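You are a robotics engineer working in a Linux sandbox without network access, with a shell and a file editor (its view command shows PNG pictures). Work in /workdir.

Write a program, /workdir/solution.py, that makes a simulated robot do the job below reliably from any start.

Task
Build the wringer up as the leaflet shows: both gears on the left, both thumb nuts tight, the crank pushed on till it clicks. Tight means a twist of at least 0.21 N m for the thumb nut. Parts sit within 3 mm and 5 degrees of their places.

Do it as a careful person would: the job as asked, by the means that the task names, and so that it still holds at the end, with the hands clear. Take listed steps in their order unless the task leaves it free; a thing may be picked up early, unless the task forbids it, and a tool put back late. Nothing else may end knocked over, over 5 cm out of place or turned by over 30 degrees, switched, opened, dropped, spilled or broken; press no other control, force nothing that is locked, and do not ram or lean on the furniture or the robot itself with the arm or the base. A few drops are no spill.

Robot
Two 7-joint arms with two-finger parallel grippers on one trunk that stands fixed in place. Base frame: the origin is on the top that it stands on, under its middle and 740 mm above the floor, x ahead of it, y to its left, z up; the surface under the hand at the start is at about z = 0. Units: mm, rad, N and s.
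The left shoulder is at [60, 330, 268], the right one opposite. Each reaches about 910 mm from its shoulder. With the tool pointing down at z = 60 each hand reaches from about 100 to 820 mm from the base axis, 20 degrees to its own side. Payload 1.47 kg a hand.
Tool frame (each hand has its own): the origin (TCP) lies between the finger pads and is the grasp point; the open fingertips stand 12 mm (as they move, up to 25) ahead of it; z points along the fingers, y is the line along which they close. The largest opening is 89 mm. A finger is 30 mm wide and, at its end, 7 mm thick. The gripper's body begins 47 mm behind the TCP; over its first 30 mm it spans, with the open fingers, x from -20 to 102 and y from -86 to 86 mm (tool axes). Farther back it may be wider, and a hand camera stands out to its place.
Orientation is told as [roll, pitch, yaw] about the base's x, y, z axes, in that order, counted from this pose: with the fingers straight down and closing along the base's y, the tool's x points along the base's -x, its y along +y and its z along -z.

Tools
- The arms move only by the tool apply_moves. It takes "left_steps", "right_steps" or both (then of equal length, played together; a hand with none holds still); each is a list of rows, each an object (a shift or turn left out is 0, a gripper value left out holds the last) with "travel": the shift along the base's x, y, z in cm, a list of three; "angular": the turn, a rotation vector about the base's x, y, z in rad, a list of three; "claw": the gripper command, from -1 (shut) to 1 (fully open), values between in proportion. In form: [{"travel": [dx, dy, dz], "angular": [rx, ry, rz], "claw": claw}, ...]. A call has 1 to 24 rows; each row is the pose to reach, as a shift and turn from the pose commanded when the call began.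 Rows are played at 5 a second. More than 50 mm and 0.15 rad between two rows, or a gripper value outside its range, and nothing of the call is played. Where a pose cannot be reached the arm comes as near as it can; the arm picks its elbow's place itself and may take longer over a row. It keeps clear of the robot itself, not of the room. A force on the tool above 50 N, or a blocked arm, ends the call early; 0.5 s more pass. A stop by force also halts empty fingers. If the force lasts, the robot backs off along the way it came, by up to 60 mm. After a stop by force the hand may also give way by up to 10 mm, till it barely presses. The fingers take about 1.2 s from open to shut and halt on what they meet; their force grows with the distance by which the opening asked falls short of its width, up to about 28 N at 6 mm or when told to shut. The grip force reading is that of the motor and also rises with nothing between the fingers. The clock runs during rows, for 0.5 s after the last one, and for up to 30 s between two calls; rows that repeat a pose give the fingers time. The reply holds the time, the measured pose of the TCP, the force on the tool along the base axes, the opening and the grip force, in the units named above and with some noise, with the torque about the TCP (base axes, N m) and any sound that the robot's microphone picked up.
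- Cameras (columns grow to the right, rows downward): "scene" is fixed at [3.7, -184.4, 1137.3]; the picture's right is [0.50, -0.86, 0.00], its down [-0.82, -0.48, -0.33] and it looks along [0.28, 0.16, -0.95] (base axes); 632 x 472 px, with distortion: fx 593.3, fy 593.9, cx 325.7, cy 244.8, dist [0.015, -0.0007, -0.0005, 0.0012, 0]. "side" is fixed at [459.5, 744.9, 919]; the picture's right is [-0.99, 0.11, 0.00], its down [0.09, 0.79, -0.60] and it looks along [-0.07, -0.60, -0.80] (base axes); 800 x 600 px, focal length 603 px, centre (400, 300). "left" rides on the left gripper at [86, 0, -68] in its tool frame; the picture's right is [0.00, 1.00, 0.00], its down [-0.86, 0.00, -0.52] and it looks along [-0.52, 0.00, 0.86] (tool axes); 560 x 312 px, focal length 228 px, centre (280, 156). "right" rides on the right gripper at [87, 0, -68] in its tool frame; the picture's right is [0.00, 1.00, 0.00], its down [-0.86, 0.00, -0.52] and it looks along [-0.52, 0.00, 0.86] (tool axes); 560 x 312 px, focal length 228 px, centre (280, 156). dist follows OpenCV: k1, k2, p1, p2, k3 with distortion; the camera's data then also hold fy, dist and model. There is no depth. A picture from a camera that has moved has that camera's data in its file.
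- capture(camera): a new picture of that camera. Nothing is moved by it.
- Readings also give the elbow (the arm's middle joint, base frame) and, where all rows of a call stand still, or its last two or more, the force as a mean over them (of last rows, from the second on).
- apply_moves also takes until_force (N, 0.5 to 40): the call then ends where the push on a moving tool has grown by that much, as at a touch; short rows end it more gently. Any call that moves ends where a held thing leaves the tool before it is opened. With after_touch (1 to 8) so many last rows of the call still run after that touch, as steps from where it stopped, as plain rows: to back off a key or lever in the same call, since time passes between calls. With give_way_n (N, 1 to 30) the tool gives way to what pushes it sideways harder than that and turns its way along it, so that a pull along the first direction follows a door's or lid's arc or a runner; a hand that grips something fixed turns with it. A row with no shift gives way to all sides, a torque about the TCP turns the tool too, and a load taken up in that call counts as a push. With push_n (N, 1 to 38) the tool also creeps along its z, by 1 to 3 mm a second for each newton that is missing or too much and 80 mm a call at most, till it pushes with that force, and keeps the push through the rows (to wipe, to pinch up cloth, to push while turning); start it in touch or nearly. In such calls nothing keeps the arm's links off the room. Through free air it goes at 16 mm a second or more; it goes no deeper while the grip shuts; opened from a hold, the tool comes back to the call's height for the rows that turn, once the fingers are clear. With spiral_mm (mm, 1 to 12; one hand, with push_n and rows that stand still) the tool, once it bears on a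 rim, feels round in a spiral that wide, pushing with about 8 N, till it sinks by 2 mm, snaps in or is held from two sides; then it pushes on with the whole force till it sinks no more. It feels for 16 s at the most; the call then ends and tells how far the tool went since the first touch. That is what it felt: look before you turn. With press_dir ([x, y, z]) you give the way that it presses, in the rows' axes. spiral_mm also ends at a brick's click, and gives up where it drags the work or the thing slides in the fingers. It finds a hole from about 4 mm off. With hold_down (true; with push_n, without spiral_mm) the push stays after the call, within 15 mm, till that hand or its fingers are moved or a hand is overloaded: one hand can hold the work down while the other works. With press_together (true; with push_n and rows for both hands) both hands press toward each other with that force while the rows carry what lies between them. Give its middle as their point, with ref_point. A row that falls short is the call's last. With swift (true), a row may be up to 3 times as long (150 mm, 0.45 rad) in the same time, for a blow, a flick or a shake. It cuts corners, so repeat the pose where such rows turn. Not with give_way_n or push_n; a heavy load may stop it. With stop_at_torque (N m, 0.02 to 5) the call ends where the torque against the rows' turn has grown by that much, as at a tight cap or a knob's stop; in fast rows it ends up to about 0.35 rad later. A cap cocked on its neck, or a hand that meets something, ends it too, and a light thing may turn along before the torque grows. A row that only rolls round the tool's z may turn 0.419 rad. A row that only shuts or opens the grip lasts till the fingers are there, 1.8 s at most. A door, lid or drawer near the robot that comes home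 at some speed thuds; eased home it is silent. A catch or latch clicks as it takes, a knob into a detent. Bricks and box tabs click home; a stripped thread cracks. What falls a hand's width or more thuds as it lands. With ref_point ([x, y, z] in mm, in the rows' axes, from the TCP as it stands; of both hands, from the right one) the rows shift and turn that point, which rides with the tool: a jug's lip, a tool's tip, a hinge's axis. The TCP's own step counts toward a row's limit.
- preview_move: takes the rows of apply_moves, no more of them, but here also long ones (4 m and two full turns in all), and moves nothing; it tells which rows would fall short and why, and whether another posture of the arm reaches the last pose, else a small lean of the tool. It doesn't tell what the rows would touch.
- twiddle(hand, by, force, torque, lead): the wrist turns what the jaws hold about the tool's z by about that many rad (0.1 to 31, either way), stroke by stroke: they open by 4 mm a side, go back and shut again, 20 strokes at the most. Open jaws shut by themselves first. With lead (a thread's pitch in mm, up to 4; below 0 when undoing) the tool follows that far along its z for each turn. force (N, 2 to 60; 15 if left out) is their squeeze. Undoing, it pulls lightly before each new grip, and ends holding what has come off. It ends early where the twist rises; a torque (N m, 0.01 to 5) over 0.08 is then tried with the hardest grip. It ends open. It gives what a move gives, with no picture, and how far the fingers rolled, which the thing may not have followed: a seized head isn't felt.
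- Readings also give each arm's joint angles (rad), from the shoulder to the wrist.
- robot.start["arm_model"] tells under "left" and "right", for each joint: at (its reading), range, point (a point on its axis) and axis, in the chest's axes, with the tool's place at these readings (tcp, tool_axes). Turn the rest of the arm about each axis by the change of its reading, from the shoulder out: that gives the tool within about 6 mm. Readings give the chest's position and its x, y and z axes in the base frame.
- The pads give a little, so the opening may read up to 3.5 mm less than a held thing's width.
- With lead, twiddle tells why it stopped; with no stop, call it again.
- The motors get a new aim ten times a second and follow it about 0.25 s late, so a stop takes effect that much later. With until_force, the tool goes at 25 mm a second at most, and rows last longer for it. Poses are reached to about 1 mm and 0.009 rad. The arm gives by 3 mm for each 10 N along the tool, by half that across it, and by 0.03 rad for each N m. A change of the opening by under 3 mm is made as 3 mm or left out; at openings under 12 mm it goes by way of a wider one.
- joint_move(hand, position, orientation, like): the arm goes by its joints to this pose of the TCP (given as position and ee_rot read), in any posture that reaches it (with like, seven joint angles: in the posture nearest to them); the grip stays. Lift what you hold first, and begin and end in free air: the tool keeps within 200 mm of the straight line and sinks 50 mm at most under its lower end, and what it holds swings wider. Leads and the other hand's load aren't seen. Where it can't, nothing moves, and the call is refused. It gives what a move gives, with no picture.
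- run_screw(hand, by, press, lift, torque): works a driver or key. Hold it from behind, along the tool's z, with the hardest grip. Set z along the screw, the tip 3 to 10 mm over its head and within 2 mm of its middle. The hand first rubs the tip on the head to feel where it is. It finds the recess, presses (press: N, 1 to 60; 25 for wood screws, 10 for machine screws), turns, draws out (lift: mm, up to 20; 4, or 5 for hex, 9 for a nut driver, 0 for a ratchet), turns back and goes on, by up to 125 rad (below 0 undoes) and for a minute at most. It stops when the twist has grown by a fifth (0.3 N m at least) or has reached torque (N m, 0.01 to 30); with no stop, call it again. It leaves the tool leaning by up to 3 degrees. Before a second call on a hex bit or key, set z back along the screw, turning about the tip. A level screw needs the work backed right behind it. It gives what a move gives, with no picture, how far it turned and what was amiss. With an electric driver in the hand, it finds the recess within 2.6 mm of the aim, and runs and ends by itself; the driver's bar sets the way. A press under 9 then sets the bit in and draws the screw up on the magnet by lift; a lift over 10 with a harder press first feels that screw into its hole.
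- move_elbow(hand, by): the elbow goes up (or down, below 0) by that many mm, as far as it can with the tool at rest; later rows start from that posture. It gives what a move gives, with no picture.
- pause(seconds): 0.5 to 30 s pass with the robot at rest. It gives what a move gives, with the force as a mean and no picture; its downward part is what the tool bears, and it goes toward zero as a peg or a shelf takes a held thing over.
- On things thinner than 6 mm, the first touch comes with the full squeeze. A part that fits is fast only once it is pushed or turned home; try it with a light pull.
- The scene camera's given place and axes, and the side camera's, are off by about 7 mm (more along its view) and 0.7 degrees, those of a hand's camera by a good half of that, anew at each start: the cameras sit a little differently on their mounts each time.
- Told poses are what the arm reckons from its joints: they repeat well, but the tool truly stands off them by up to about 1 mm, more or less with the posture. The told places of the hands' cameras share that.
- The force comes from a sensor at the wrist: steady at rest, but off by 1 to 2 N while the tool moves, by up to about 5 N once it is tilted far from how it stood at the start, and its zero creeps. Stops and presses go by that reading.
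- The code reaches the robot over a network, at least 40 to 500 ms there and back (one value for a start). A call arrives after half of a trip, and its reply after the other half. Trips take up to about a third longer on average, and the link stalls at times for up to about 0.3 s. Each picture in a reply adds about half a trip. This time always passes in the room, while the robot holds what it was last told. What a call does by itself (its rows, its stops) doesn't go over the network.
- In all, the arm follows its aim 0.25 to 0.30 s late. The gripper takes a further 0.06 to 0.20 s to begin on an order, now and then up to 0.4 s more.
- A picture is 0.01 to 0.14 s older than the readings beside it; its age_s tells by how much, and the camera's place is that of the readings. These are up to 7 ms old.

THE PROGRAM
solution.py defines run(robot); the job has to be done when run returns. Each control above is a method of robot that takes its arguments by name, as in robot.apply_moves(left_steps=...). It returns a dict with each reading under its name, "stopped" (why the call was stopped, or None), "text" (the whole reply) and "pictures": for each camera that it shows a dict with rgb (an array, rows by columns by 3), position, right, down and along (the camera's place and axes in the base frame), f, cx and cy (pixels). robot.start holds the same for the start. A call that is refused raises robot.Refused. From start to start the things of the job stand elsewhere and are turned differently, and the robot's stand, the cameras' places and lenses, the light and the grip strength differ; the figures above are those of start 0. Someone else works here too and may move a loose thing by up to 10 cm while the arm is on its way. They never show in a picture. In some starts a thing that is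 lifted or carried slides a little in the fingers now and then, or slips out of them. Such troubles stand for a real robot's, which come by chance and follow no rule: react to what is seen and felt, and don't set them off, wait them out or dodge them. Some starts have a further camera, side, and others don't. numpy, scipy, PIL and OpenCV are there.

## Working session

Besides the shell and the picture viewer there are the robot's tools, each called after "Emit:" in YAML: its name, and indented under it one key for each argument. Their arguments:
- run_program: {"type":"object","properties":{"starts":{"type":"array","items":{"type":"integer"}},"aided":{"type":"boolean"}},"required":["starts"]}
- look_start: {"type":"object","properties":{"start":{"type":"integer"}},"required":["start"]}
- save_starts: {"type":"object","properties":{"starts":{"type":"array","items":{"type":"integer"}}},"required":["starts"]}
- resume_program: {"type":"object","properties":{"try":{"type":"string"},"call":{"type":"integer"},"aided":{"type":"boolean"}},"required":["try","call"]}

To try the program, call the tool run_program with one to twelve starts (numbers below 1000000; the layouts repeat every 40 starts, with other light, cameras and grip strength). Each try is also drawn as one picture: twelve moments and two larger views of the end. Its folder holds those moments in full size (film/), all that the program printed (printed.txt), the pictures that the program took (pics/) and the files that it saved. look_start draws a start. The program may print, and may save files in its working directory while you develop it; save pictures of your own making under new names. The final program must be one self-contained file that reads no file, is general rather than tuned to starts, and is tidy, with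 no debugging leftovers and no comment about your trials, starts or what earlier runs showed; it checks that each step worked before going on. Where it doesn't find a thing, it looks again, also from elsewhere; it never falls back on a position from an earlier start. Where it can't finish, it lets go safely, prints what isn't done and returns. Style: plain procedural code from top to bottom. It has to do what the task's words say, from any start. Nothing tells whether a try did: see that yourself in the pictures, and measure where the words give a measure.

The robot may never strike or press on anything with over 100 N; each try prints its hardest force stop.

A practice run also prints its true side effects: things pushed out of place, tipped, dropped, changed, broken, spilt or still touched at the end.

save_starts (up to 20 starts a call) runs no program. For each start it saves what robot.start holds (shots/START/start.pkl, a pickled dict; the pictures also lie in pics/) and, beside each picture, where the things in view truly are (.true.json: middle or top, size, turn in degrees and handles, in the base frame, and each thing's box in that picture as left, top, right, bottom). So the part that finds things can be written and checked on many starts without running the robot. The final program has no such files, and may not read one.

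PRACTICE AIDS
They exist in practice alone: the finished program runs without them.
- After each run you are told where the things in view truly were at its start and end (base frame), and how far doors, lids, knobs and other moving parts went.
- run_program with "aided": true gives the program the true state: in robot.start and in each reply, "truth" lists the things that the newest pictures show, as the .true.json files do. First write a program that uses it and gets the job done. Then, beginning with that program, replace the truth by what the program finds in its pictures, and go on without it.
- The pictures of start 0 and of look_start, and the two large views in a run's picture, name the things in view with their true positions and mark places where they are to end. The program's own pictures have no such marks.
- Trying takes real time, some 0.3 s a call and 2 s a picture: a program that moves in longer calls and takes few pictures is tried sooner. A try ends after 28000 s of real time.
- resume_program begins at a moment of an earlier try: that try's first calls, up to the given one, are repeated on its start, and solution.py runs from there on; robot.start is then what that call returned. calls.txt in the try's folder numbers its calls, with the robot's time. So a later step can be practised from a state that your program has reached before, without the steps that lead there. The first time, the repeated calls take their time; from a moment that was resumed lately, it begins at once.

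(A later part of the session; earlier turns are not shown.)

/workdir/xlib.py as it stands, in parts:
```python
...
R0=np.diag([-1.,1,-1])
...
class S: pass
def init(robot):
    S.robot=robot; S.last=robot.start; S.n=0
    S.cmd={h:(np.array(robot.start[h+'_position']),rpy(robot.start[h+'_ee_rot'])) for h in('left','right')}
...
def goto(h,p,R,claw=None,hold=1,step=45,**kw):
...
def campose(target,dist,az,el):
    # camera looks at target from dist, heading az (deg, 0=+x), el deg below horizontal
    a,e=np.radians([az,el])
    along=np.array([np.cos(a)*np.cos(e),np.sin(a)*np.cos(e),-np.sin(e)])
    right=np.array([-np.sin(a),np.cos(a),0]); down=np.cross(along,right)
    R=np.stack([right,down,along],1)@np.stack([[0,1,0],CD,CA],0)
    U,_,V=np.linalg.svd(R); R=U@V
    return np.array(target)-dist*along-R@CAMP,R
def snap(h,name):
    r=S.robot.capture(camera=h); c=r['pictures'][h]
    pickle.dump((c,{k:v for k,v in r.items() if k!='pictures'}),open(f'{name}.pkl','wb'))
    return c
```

Emit:
run_program:
  starts: [0]
  aided: true

```text
start 0: the program ran to its end; ended at 17 s after 15 calls; force stops 0; side effects: none; picture: runs/003_start0/film.png
truly, at the start (base frame, mm): drip pan middle [414.0, -258.0, 10.0], turned -69.0 degrees; bearing fork middle [448.0, -40.0, 25.0], turned 86.0 degrees; bearing fork middle [186.0, -142.0, 25.0], turned -163.0 degrees; driven roller middle [249.0, 361.0, 30.0], turned -180.0 degrees; top roller middle [323.0, 369.0, 30.0], turned -180.0 degrees; pressure block middle [132.0, -26.0, 11.0], turned -48.0 degrees; pressure block middle [412.0, -394.0, 11.0], turned 91.0 degrees; pressure spring middle [221.0, -44.0, 9.0], turned 98.0 degrees; pressure spring middle [269.0, -296.0, 9.0], turned 94.0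 degrees; top bar middle [530.0, -285.0, 17.0], turned -90.0 degrees; feed board middle [416.0, 381.0, 16.0], turned -91.0 degrees; feed board middle [482.0, 375.0, 16.0], turned -90.0 degrees; thumb nut middle [130.0, -206.0, 7.0], turned -62.0 degrees; thumb nut middle [171.0, -294.0, 7.0], turned 136.0 degrees; crank handle middle [589.0, 391.0, 12.0], turned -10.0 degrees; leaflet middle [646.0, 88.0, 133.0], turned -90.0 degrees
truly, at the end (base frame, mm): drip pan middle [414.0, -258.0, 10.0], turned -69.0 degrees; bearing fork middle [448.0, -40.0, 25.0], turned 86.0 degrees; bearing fork middle [186.0, -142.0, 25.0], turned -163.0 degrees; driven roller middle [249.0, 361.0, 30.0], turned -180.0 degrees; top roller middle [323.0, 369.0, 30.0], turned -180.0 degrees; pressure block middle [132.0, -26.0, 11.0], turned -48.0 degrees; pressure block middle [412.0, -394.0, 11.0], turned 91.0 degrees; pressure spring middle [221.0, -44.0, 9.0], turned 98.0 degrees; pressure spring middle [269.0, -296.0, 9.0], turned 94.0 degrees; top bar middle [530.0, -285.0, 17.0], turned -90.0 degrees; feed board middle [416.0, 381.0, 16.0], turned -91.0 degrees; feed board middle [482.0, 375.0, 16.0], turned -90.0 degrees; thumb nut middle [130.0, -206.0, 7.0], turned -62.0 degrees; thumb nut middle [171.0, -294.0, 7.0], turned 136.0 degrees; crank handle middle [589.0, 391.0, 12.0], turned -10.0 degrees; leaflet middle [646.0, 88.0, 133.0], turned -90.0 degrees
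time: 1.3
left_position: [399.9, 59.8, 399.4]
left_ee_rot: [0.0, 0.0, 0.0]
left_ft_force: [0.0, 0.0, 0.2]
left_moment: [0.01, 0.0, -0.01]
left_gripper_width: 88.8
left_grasp_force: 0.0
left_joint angles: [0.421, -0.126, 0.229, 1.682, 0.028, 1.581, -2.494]
left_elbow: [68.2, 313.1, 565.2]
right_position: [330.0, -324.6, 352.5]
right_ee_rot: [0.0, 0.0, 0.0]
right_ft_force: [0.0, -0.1, 0.1]
right_moment: [0.02, 0.0, 0.0]
right_gripper_width: 88.8
right_grasp_force: 0.0
right_joint angles: [1.11, -0.972, -0.592, 2.244, -0.489, 1.756, -2.492]
right_elbow: [-10.9, -538.1, 469.0]
left joints allow a turn about the tool's z of: [0.524, -5.585]
chest position: [0.0, 0.1, 268.0]
chest axes: [[1.0, 0.0001, 0.0], [-0.0001, 1.0, 0.0], [0.0, 0.0, 1.0]]
['stopped', 'text', 'time', 'left_position', 'left_ee_rot', 'left_ft_force', 'left_moment', 'left_gripper_width', 'left_grasp_force', 'left_joint angles', 'left_elbow', 'right_position', 'right_ee_rot', 'right_ft_force', 'right_moment', 'right_gripper_width', 'right_grasp_force', 'right_joint angles', 'right_elbow', "left joints allow a turn about the tool's z of", 'chest position', 'chest axes', 'truth', 'pictures'] []
[607.1591934  200.         265.05405658]
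[557.1591934  200.         160.05405658]
[607.1591934   88.         265.05405658]
[557.1591934   88.         160.05405658]
[607.1591934  -20.         265.05405658]
[557.1591934  -20.         160.05405658]
taken
```

```bash
cd /workdir; ls runs/003_start0 runs/003_start0/*/; cat runs/003_start0/calls.txt | cut -c1-200; python3 -c "
import pickle,cv2,numpy as np,glob
ims=[pickle.load(open(glob.glob(f'runs/003_start0/**/leaf{i}.pkl',recursive=True)[0],'rb'))[0]['rgb'][::-1,::-1,::-1] for i in range(6)]
ims=[cv2.resize(i,None,fx=1.75,fy=1.75,interpolation=cv2.INTER_CUBIC) for i in ims]
cv2.imwrite('v/a.png',np.vstack([np.hstack(ims[k*2:k*2+2]) for k in range(3)]))
"
```

```text
runs/003_start0:
calls.txt
film
film.png
leaf0.pkl
leaf1.pkl
leaf2.pkl
leaf3.pkl
leaf4.pkl
leaf5.pkl
pics
printed.txt
solution.py

runs/003_start0/film/:
00_0s.png
01_0s.png
02_6s.png
03_6s.png
04_6s.png
05_12s.png
06_12s.png
07_17s.png
08_17s.png
09_17s.png
10_17s.png
11_17s.png

runs/003_start0/pics/:
000_left.json
000_left.png
000_right.json
000_right.png
000_scene.json
000_scene.png
000_side.json
000_side.png
003_left.json
003_left.png
006_left.json
006_left.png
008_left.json
008_left.png
010_left.json
010_left.png
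013_left.json
013_left.png
015_left.json
015_left.png
017_scene.json
017_scene.png
1 1.3 s apply_moves
2 3.7 s apply_moves
3 3.9 s capture
4 5.6 s apply_moves
5 5.8 s capture
6 7.7 s apply_moves
7 7.9 s capture
8 9.6 s apply_moves
9 9.8 s capture
10 11.7 s apply_moves
11 11.9 s capture
12 13.6 s apply_moves
13 13.9 s capture
14 16.6 s apply_moves
15 16.8 s capture
```

View /workdir/v/a.png

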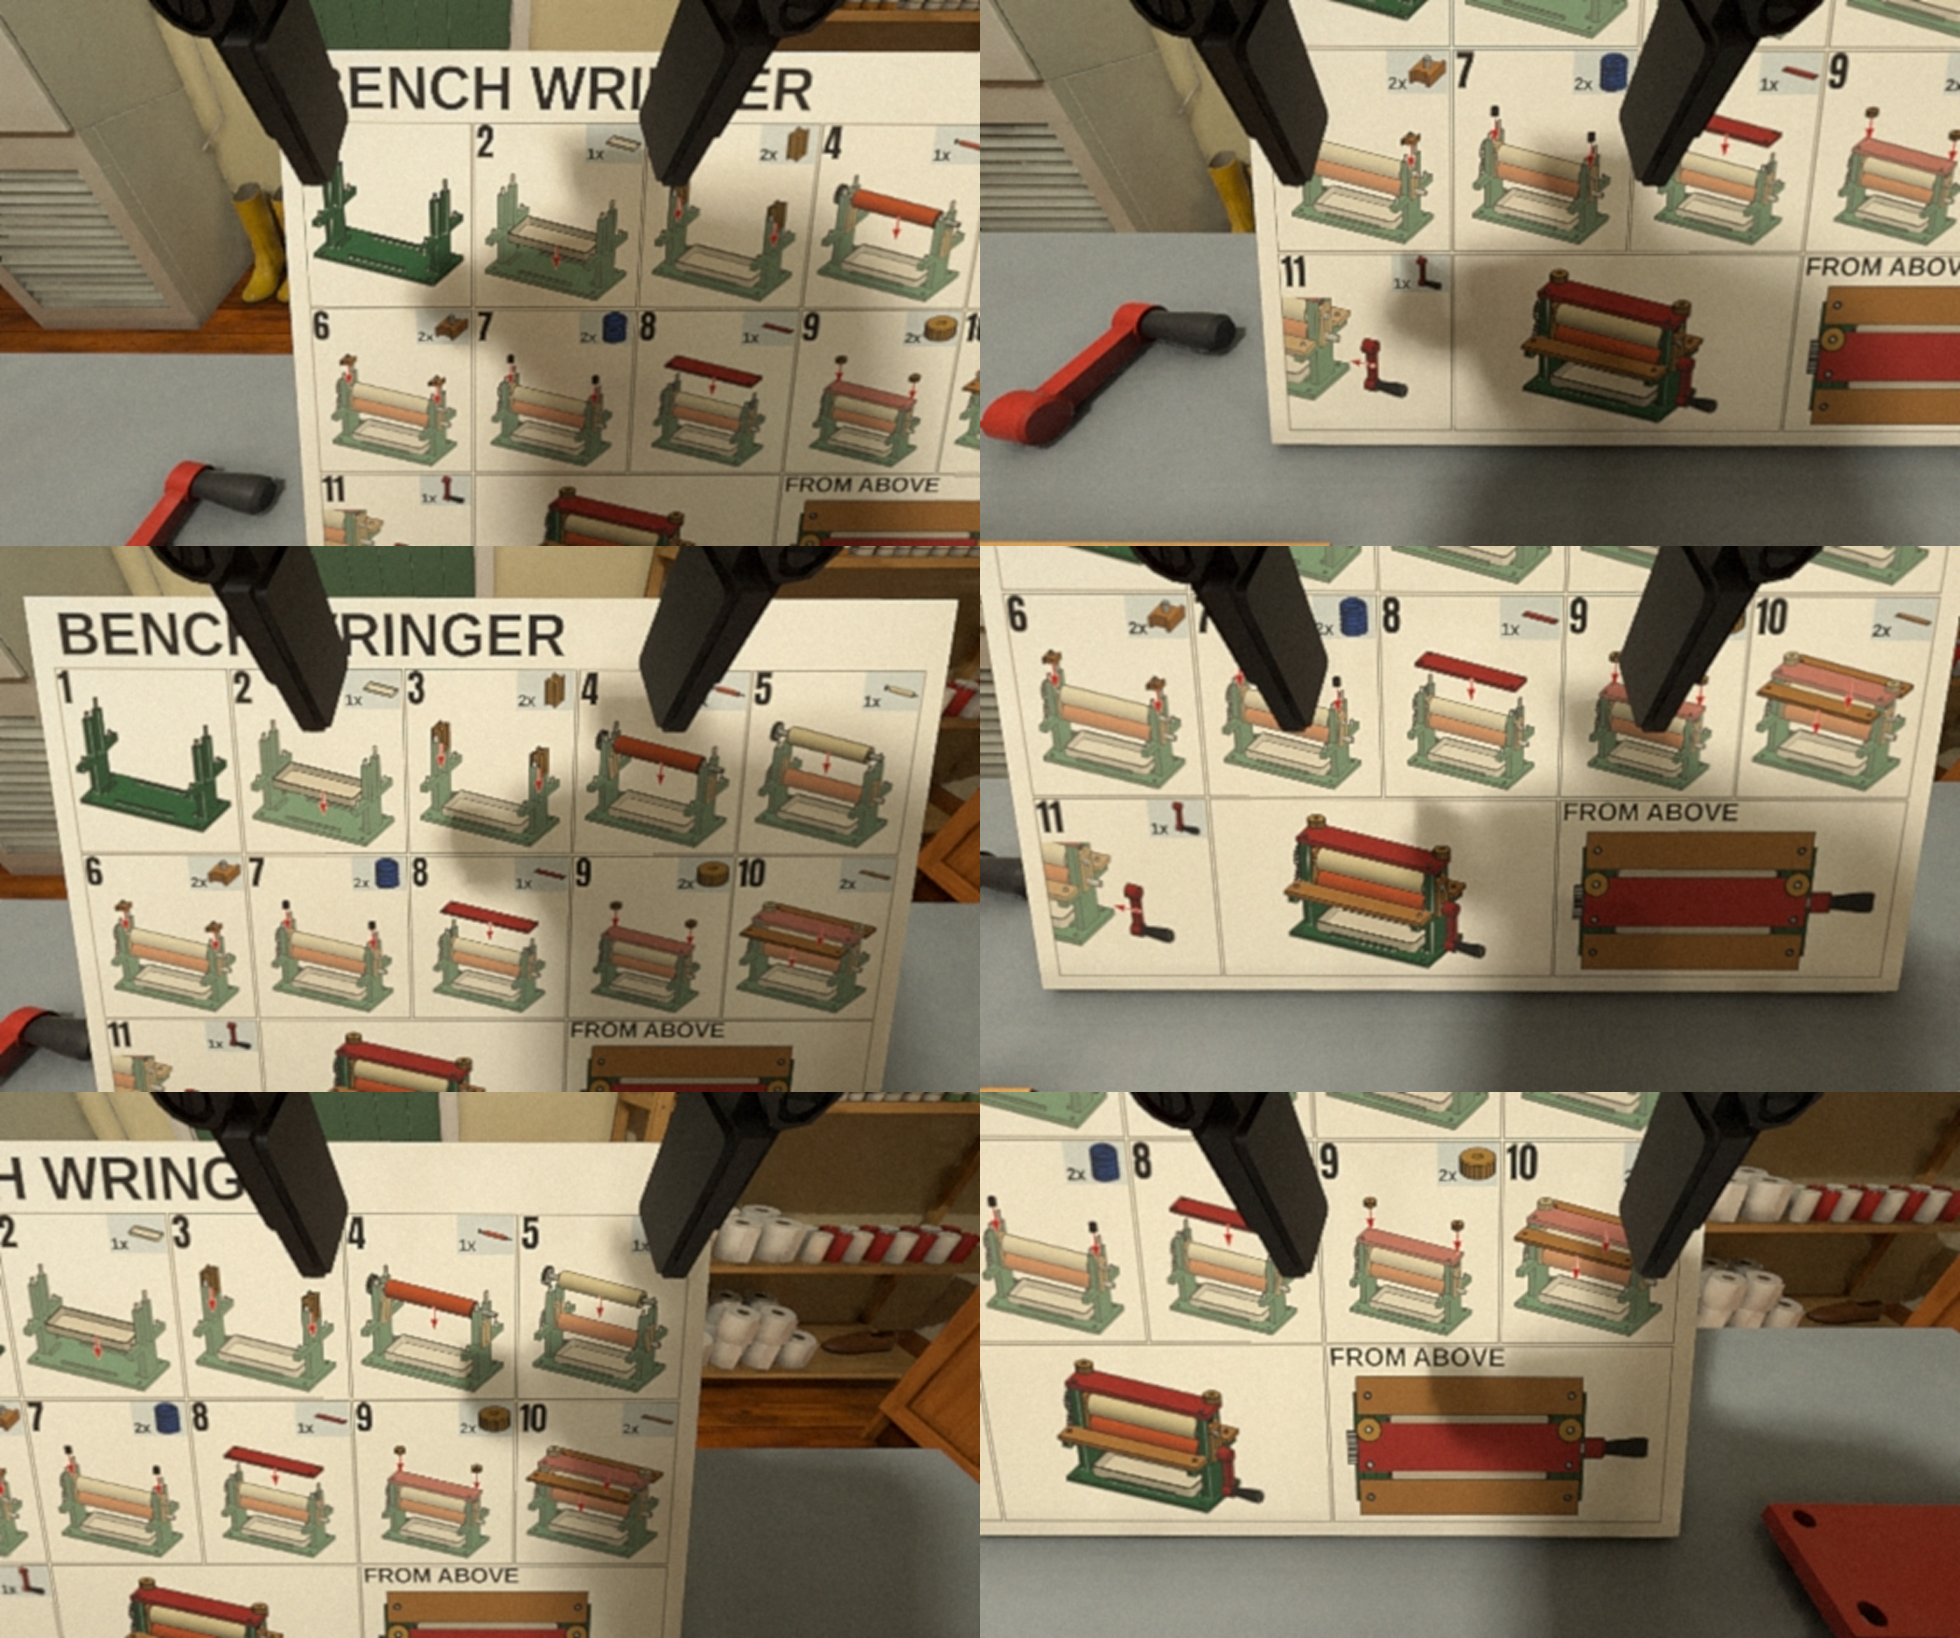

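```bash
cd /workdir; cat > x2.py <<'E'
def view(h,name,t,d,az,el,up=0):
    p,R=campose(t,d,az,el)
    # go by joints
    try:
        e=Rot.from_matrix(R@R0.T).as_euler('xyz')
        p0,Ra=S.cmd[h]
        if up: goto(h,[p0[0],p0[1],max(p0[2],up)],Ra); goto(h,[p[0],p[1],max(p[2],up)],R)
        goto(h,p,R); snap(h,name)
    except S.robot.Refused as ex: print(name,ex)
    print(name,p.round(),S.last[h+'_joint angles'])
def run(robot):
    init(robot)
    h='left'
    view(h,'f0',[330,35,60],270,0,88,300)
    view(h,'f1',[330,135,140],150,0,88)
    view(h,'f2',[330,-65,140],150,0,88)
    view(h,'f3',[330,-65,140],150,0,55)
    view(h,'f4',[330,135,140],150,0,55)
    view(h,'f5',[330,35,90],230,0,50)
    view(h,'r0',[285,365,30],220,0,88,260)
    view(h,'b0',[450,378,20],220,0,88)
    view(h,'c0',[589,391,12],150,0,88)
    view(h,'c1',[589,391,12],150,0,55)
    view(h,'r1',[285,480,30],150,0,70,150)
    view(h,'r2',[285,250,30],150,0,70,150)
    view(h,'r3',[285,250,30],160,70,50,200)
    view(h,'f6',[330,135,100],190,90,60,270)
    view(h,'f7',[330,-65,100],190,90,60,270)
    goto(h,[400,350,300],S.cmd[h][1])
    h='right'
    view(h,'k0',[186,-142,40],130,90,88,200)
    view(h,'k1',[186,-142,30],135,107,52)
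    view(h,'k2',[186,-142,30],135,150,52)
    view(h,'p0',[412,-394,15],125,90,88,200)
    view(h,'p1',[412,-394,11],130,90,50)
    view(h,'p2',[412,-394,11],130,0,50)
    view(h,'s0',[269,-296,9],130,90,88,200)
    view(h,'s1',[269,-296,9],135,150,55)
    view(h,'d0',[414,-258,10],170,20,88,200)
    view(h,'t0',[530,-285,20],170,0,88,200)
    view(h,'t1',[530,-285,20],170,0,50)
    view(h,'f8',[330,-65,80],200,90,40,250)
    view(h,'f9',[330,-65,140],150,90,88,250)
E
cat xlib.py x2.py > solution.py
cat > show.py <<'E'
import pickle,cv2,numpy as np,sys,glob
def load(run,n): return pickle.load(open(glob.glob(f'runs/{run}*/{n}.pkl')[0],'rb'))
if __name__=='__main__':
    run=sys.argv[1]; k=float(sys.argv[2]); cols=int(sys.argv[3]); ims=[]
    for n in sys.argv[4:]:
        n,*box=n.split(':')
        im=load(run,n)[0]['rgb'][...,::-1]
        if box: x,y,w,h=map(int,box[0].split(',')); im=im[y:y+h,x:x+w]
        im=(255*(im/255.)**0.8).astype(np.uint8)
        im=cv2.resize(im,None,fx=k,fy=k,interpolation=cv2.INTER_CUBIC); cv2.putText(im,n,(4,20),0,0.7,(255,255,0),2); ims.append(im)
    while len(ims)%cols: ims.append(0*ims[0])
    cv2.imwrite('v/a.png',np.vstack([np.hstack(ims[i:i+cols]) for i in range(0,len(ims),cols)]))
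E
```

```text
(no output)
```

Emit:
run_program:
  starts: [0]

```text
start 0: the program ran to its end; ended at 118 s after 85 calls; force stops 3, the hardest at 61 N; side effects: none; picture: runs/004_start0/film.png
truly, at the start (base frame, mm): drip pan middle [414.0, -258.0, 10.0], turned -69.0 degrees; bearing fork middle [448.0, -40.0, 25.0], turned 86.0 degrees; bearing fork middle [186.0, -142.0, 25.0], turned -163.0 degrees; driven roller middle [249.0, 361.0, 30.0], turned -180.0 degrees; top roller middle [323.0, 369.0, 30.0], turned -180.0 degrees; pressure block middle [132.0, -26.0, 11.0], turned -48.0 degrees; pressure block middle [412.0, -394.0, 11.0], turned 91.0 degrees; pressure spring middle [221.0, -44.0, 9.0], turned 98.0 degrees; pressure spring middle [269.0, -296.0, 9.0], turned 94.0 degrees; top bar middle [530.0, -285.0, 17.0], turned -90.0 degrees; feed board middle [416.0, 381.0, 16.0], turned -91.0 degrees; feed board middle [482.0, 375.0, 16.0], turned -90.0 degrees; thumb nut middle [130.0, -206.0, 7.0], turned -62.0 degrees; thumb nut middle [171.0, -294.0, 7.0], turned 136.0 degrees; crank handle middle [589.0, 391.0, 12.0], turned -10.0 degrees; leaflet middle [646.0, 88.0, 133.0], turned -90.0 degrees
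truly, at the end (base frame, mm): drip pan middle [332.0, -291.0, 10.0], turned -67.0 degrees; bearing fork middle [448.0, -40.0, 25.0], turned 86.0 degrees; bearing fork middle [186.0, -142.0, 25.0], turned -163.0 degrees; driven roller middle [249.0, 361.0, 30.0], turned -180.0 degrees; top roller middle [323.0, 369.0, 30.0], turned -180.0 degrees; pressure block middle [132.0, -26.0, 11.0], turned -48.0 degrees; pressure block middle [412.0, -394.0, 11.0], turned 91.0 degrees; pressure spring middle [221.0, -44.0, 9.0], turned 98.0 degrees; pressure spring middle [269.0, -296.0, 9.0], turned 94.0 degrees; top bar middle [530.0, -285.0, 17.0], turned -90.0 degrees; feed board middle [416.0, 381.0, 16.0], turned -91.0 degrees; feed board middle [482.0, 375.0, 16.0], turned -90.0 degrees; thumb nut middle [130.0, -206.0, 7.0], turned -62.0 degrees; thumb nut middle [171.0, -294.0, 7.0], turned 136.0 degrees; crank handle middle [589.0, 391.0, 12.0], turned -10.0 degrees; leaflet middle [646.0, 88.0, 133.0], turned -90.0 degrees
-0.1, 0.0]
left_moment: [0.02, 0.01, -0.01]
left_gripper_width: 88.8
left_grasp_force: 0.1
left_joint angles: [0.485, -0.532, -0.44, 2.276, -0.206, 1.358, -1.426]
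left_elbow: [-25.0, 400.1, 545.1]
right_position: [309.9, -79.5, 238.4]
right_ee_rot: [-0.023, 0.1, 0.522]
right_ft_force: [-0.3, 0.0, -0.5]
right_moment: [0.01, -0.06, -0.01]
right_gripper_width: 88.8
right_grasp_force: 0.0
right_joint angles: [2.161, -0.841, -1.065, 2.26, -0.656, 1.504, -2.26]
right_elbow: [210.1, -472.0, 481.9]
right joints allow a turn about the tool's z of: [5.934, -1.396]
chest position: [0.0, 0.1, 268.0]
chest axes: [[1.0, 0.0, 0.0], [0.0, 1.0, 0.0], [0.0, 0.0, 1.0]]
stops so far: 3, the hardest at 61 N
short [330.         -27.74243318 250.        ] [309.8   7.5 238.2]
time: 116.0
left_position: [399.8, 350.4, 300.4]
left_ee_rot: [0.0, 0.017, 1.571]
left_ft_force: [0.1, 0.0, 0.0]
left_moment: [0.01, 0.02, -0.01]
left_gripper_width: 88.8
left_grasp_force: 0.0
left_joint angles: [0.485, -0.532, -0.44, 2.276, -0.206, 1.358, -1.428]
left_elbow: [-25.0, 400.1, 545.1]
right_position: [309.8, 7.5, 238.2]
right_ee_rot: [-0.822, 0.454, 0.288]
right_ft_force: [-0.2, -0.4, 0.2]
right_moment: [0.07, -0.03, 0.03]
right_gripper_width: 88.8
right_grasp_force: 0.0
right_joint angles: [1.176, 0.548, -0.075, 1.379, -0.293, 2.07, -2.56]
right_elbow: [139.0, -149.0, 491.1]
right joints allow a turn about the tool's z of: [6.283, -0.524]
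chest position: [0.0, 0.1, 268.0]
chest axes: [[1.0, 0.0001, 0.0], [-0.0001, 1.0, 0.0], [0.0, 0.0, 1.0]]
stops so far: 3, the hardest at 61 N
short [330.         -27.74243318 188.41656436] [309.5   7.5 176.6]
time: 117.4
left_position: [399.8, 350.2, 300.4]
left_ee_rot: [0.0, 0.017, 1.571]
left_ft_force: [0.0, -0.2, 0.1]
left_moment: [0.04, -0.01, -0.01]
left_gripper_width: 88.8
left_grasp_force: 0.1
left_joint angles: [0.485, -0.532, -0.44, 2.276, -0.206, 1.358, -1.426]
left_elbow: [-25.0, 400.1, 545.1]
right_position: [309.5, 7.5, 176.6]
right_ee_rot: [-0.824, 0.456, 0.288]
right_ft_force: [-0.1, -0.3, 0.0]
right_moment: [0.03, -0.02, 0.0]
right_gripper_width: 88.8
right_grasp_force: 0.2
right_joint angles: [1.157, 0.599, -0.054, 1.473, -0.281, 1.93, -2.51]
right_elbow: [145.9, -140.1, 480.1]
right joints allow a turn about the tool's z of: [5.76, -0.698]
chest position: [0.0, 0.1, 268.0]
chest axes: [[1.0, 0.0, 0.0], [0.0, 1.0, 0.0], [0.0, 0.0, 1.0]]
stops so far: 3, the hardest at 61 N
f9 [330. -28. 188.] [1.157, 0.599, -0.054, 1.473, -0.281, 1.93, -2.51]
```

```bash
cd /workdir; grep -E "STOP|^[a-z][0-9] |short" runs/004_start0/printed.txt; grep -m1 -A3 -n STOP runs/004_start0/printed.txt; python3 show.py 004 1.7 2 f0 f1 f2 f3 f4 f5
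```

```text
f0 [363.  35. 228.] [0.386, 0.183, 0.243, 1.824, 0.248, 1.564, -2.564]
f1 [367. 135. 188.] [0.272, 0.068, 0.162, 2.07, 0.197, 1.477, -2.772]
STOP stopped in row 3 (left hand): the force on the tool passed its limit at 61 N (the readings are from after the stop); the commanded pose is now the measured one
f2 [367. -65. 188.] [0.295, 0.122, 0.182, 2.012, 0.185, 1.501, -2.69]
STOP stopped in row 3 (left hand): the force on the tool passed its limit at 54 N (the readings are from after the stop); the commanded pose is now the measured one
f3 [335. -65. 201.] [0.304, 0.082, 0.187, 2.053, 0.164, 1.45, -2.649]
f4 [335. 135. 201.] [0.365, -0.489, 0.255, 2.583, 0.101, 0.976, -2.601]
f5 [278.  35. 212.] [0.464, -0.454, 0.501, 2.503, 0.106, 0.949, -2.265]
r0 [320. 365. 148.] [0.775, -0.246, -0.845, 2.44, -0.185, 1.386, -3.061]
b0 [485. 378. 138.] [2.164, -0.661, -2.047, 1.78, -0.487, 1.597, -2.833]
c0 [626. 391.  60.] [2.69, -1.176, -2.314, 0.911, -0.681, 1.806, -2.943]
c1 [594. 391.  73.] [2.023, -0.794, -1.998, 1.962, -0.916, 0.941, -2.663]
r1 [305. 480.  88.] [0.784, -0.773, -1.281, 2.648, -0.869, 1.19, -2.941]
STOP stopped in row 3 (left hand): the force on the tool passed its limit at 50 N (the readings are from after the stop); the commanded pose is now the measured one
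r2 [305. 250.  88.] [1.114, -0.569, -0.869, 2.745, -0.412, 1.028, -2.51]
r3 [283. 244.  99.] [0.677, -0.63, -0.227, 2.978, -0.387, 0.845, -1.159]
f6 [330. 125. 195.] [0.721, -0.422, -0.075, 2.55, -0.021, 1.004, -0.906]
f7 [330. -75. 195.] [0.853, 0.079, 0.129, 2.053, -0.002, 0.998, -0.588]
k0 [ 186. -104.   68.] [2.754, -0.569, -1.546, 2.525, -0.689, 1.318, -2.93]
short [ 182.80777335 -131.55869711   79.24911038] [ 181.7 -129.1   79.7]
k1 [ 183. -132.   79.] [2.145, -2.023, -1.349, 2.948, -1.449, 1.965, -3.061]
short [ 176.54440178 -136.54080782   79.24911038] [ 181.2 -128.3   80.5]
right hand out of reach, approached as far as the arm can: row 1 (row 1: joint 2, 7 at its end (1 is at the shoulder); short by 1.0 mm and 0.122 rad)
k2 [ 177. -137.   79.] [2.159, -2.018, -1.344, 2.943, -1.443, 1.965, -3.061]
short [ 176.54440178 -136.54080782  200.        ] [ 181.  -128.9  201.2]
short [ 412.         -355.86994576  200.        ] [ 416.8 -348.2  200.5]
short [ 412.         -355.86994576   38.43179368] [ 416.3 -347.7   39. ]
p0 [ 412. -356.   38.] [1.925, -1.534, -1.527, 2.519, -1.745, 2.093, -2.73]
short [ 412.         -381.59309794   56.76993306] [ 415.7 -367.4   52.9]
right hand out of reach, approached as far as the arm can: row 5 (row 5: joint 7 at its end (1 is at the shoulder); short by 8.0 mm and 0.175 rad)
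p1 [ 412. -382.   57.] [1.454, -1.506, -1.475, 2.571, -1.543, 1.587, -3.06]
short [ 424.40690206 -394.           56.76993306] [ 429.  -379.5   52.9]
p2 [ 424. -394.   57.] [1.546, -1.421, -1.497, 2.417, -1.405, 1.595, -1.552]
short [ 424.40690206 -394.          200.        ] [ 428.8 -379.4  196. ]
short [ 269.         -258.04444325  200.        ] [ 272.8 -243.6  195.6]
short [ 269.         -258.04444325   37.42874782] [ 272.3 -242.5   34.3]
s0 [ 269. -258.   37.] [2.445, -1.087, -1.635, 2.615, -1.225, 1.841, -2.129]
short [ 257.32518049 -289.25953981   57.6101921 ] [ 265.6 -262.9   46.4]
right hand out of reach, approached as far as the arm can: row 7 (row 7: joint 7 at its end (1 is at the shoulder); short by 6.0 mm and 0.157 rad)
s1 [ 257. -289.   58.] [1.702, -1.522, -1.367, 3.047, -1.574, 1.831, -3.063]
short [ 257.32518049 -289.25953981  200.        ] [ 265.4 -263.2  189. ]
short [ 448.35476462 -245.49588827  200.        ] [ 457.2 -219.1  188.5]
short [ 448.35476462 -245.49588827   78.4043809 ] [ 456.3 -219.5   66.7]
d0 [ 448. -245.   78.] [2.709, -1.122, -2.126, 1.428, -0.524, 1.941, -1.604]
short [ 448.35476462 -245.49588827  200.        ] [ 456.9 -219.1  189.4]
short [ 566.55957688 -285.          200.        ] [ 545.9 -250.   187.8]
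right hand out of reach, approached as far as the arm can: row 3 (row 3: joint 1 at its end (1 is at the shoulder); short by 30.0 mm and 0.087 rad)
short [ 566.55957688 -285.           88.4043809 ] [ 546.1 -249.7   76.6]
t0 [ 567. -285.   88.] [2.876, -1.326, -2.187, 0.771, -0.513, 2.168, -1.614]
short [ 516.69539767 -285.           96.41171078] [ 496.2 -250.2   85. ]
t1 [ 517. -285.   96.] [2.136, -0.787, -1.852, 2.049, -0.665, 1.19, -1.452]
short [ 516.69539767 -285.          250.        ] [ 496. -250.  238.]
short [ 330.         -114.35256315  250.        ] [309.5 -79.4 237.9]
short [ 330.         -114.35256315  172.22415354] [309.5 -79.9 160.3]
f8 [ 330. -114.  172.] [2.194, -0.836, -1.239, 2.402, -0.77, 1.312, -2.232]
short [ 330.         -114.35256315  250.        ] [309.9 -79.5 238.4]
short [330.         -27.74243318 250.        ] [309.8   7.5 238.2]
short [330.         -27.74243318 188.41656436] [309.5   7.5 176.6]
f9 [330. -28. 188.] [1.157, 0.599, -0.054, 1.473, -0.281, 1.93, -2.51]
3:STOP stopped in row 3 (left hand): the force on the tool passed its limit at 61 N (the readings are from after the stop); the commanded pose is now the measured one
4-f2 [367. -65. 188.] [0.295, 0.122, 0.182, 2.012, 0.185, 1.501, -2.69]
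5-STOP stopped in row 3 (left hand): the force on the tool passed its limit at 54 N (the readings are from after the stop); the commanded pose is now the measured one
6-f3 [335. -65. 201.] [0.304, 0.082, 0.187, 2.053, 0.164, 1.45, -2.649]
```

View /workdir/v/a.png

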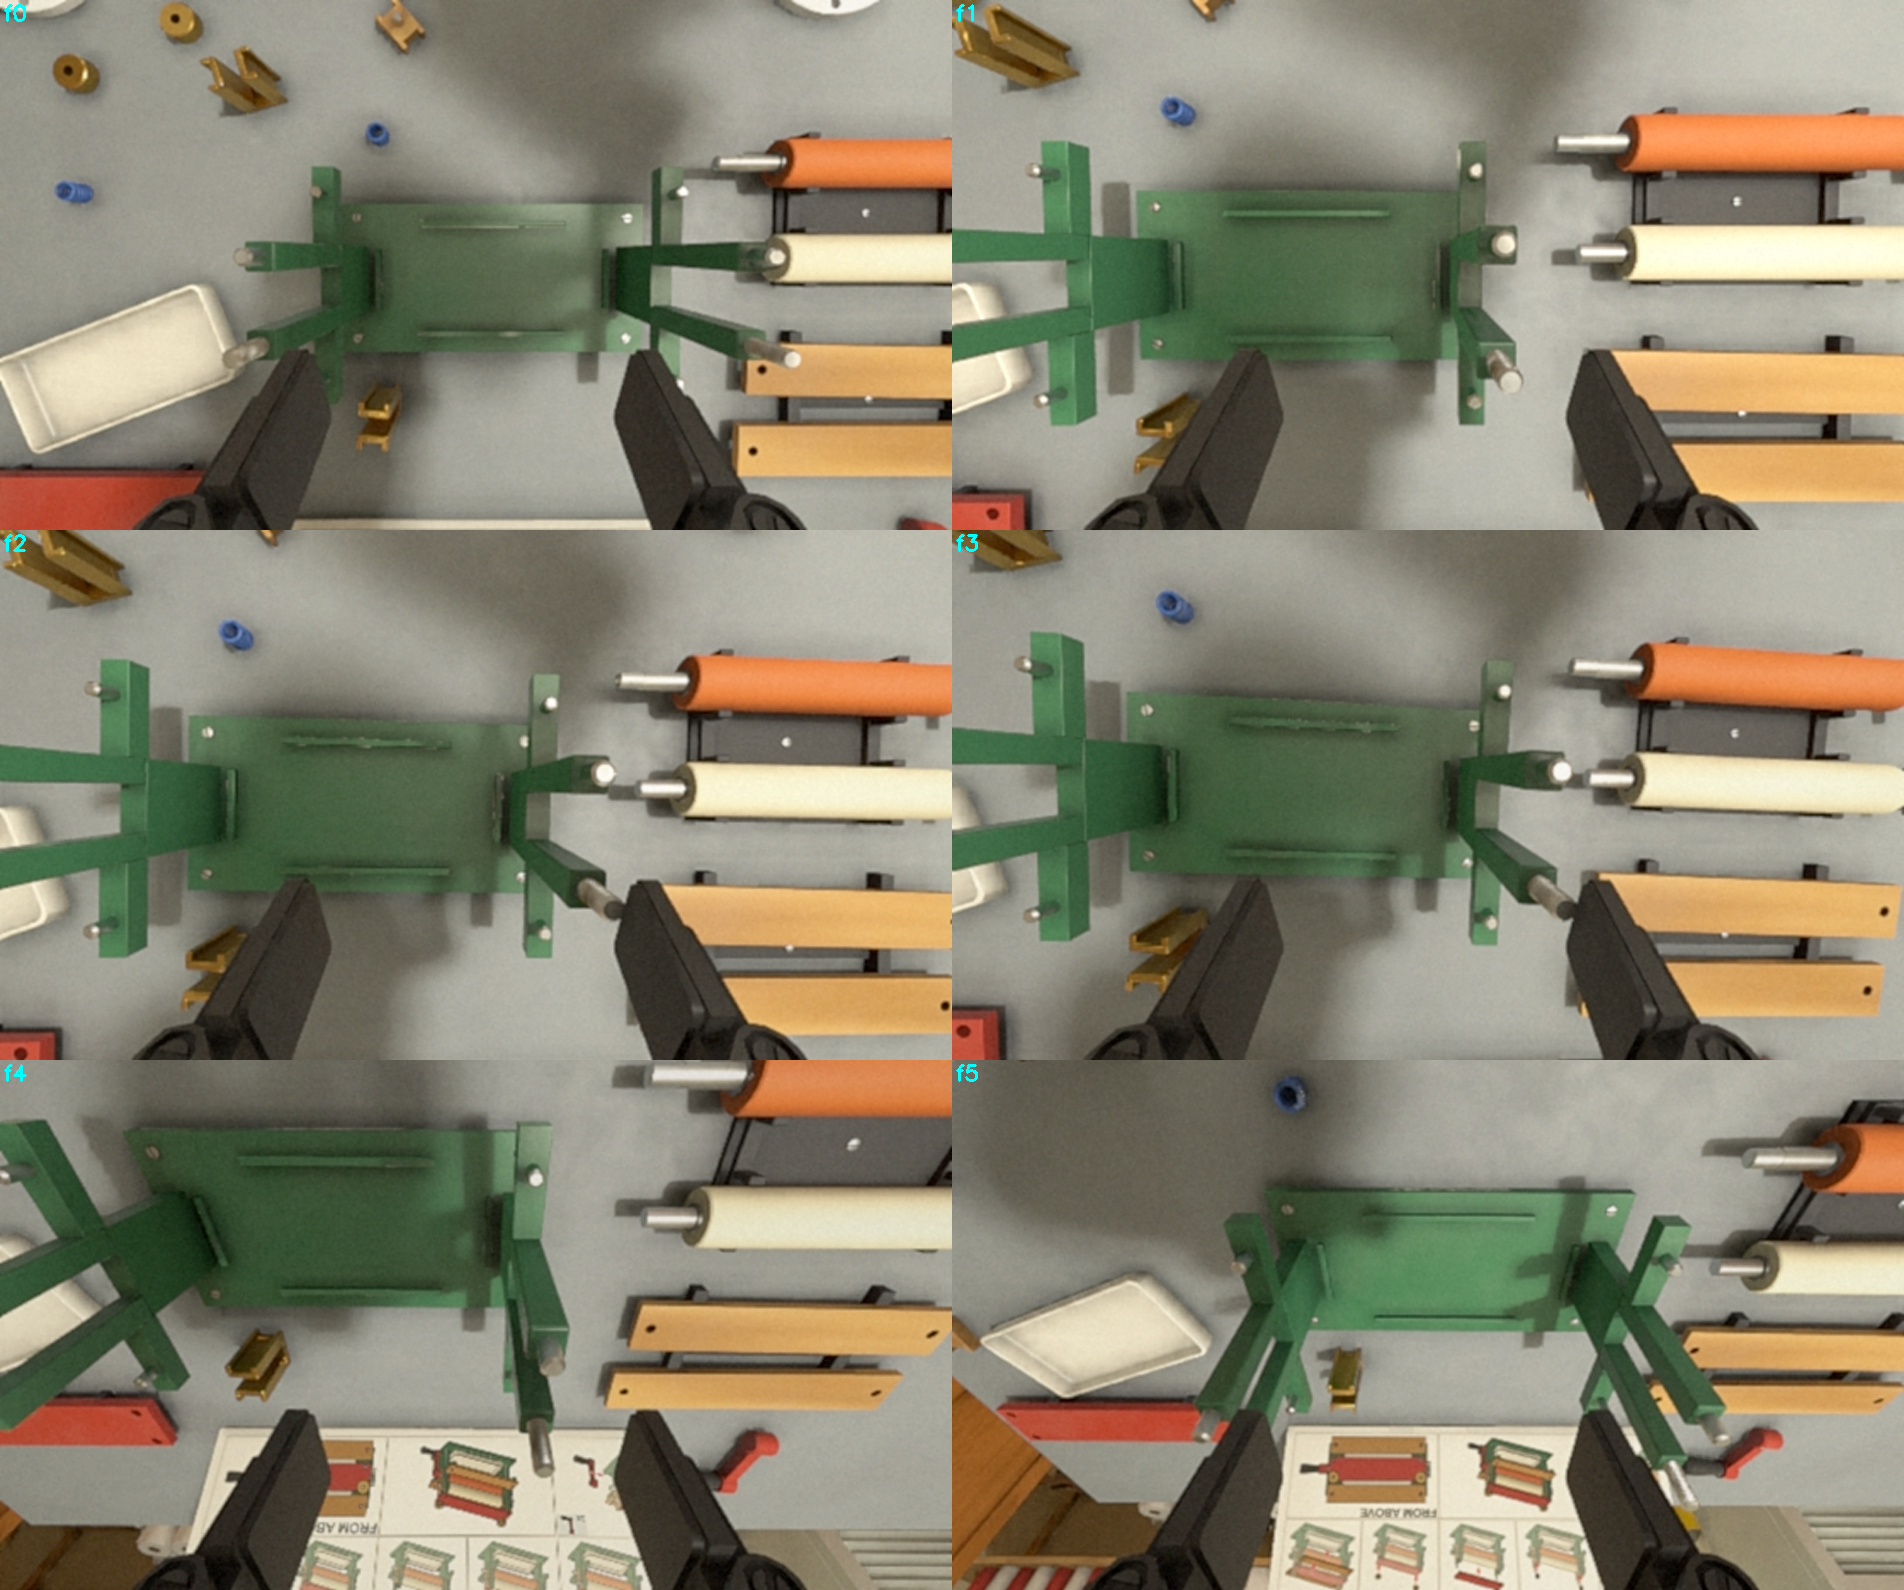

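```bash
cd /workdir; python3 show.py 004 3 3 k0:180,40,200,200 k1:180,40,200,200 k2:180,40,200,200 p0:180,40,200,200 p1:180,40,200,200 p2:180,40,200,200 s0:180,40,200,200 s1:130,40,200,200 r3:180,40,200,200; cp v/a.png v/b.png; python3 show.py 004 1.7 2 r0 b0 c0 c1 r1 f6 d0 t0
```

```text
(no output)
```

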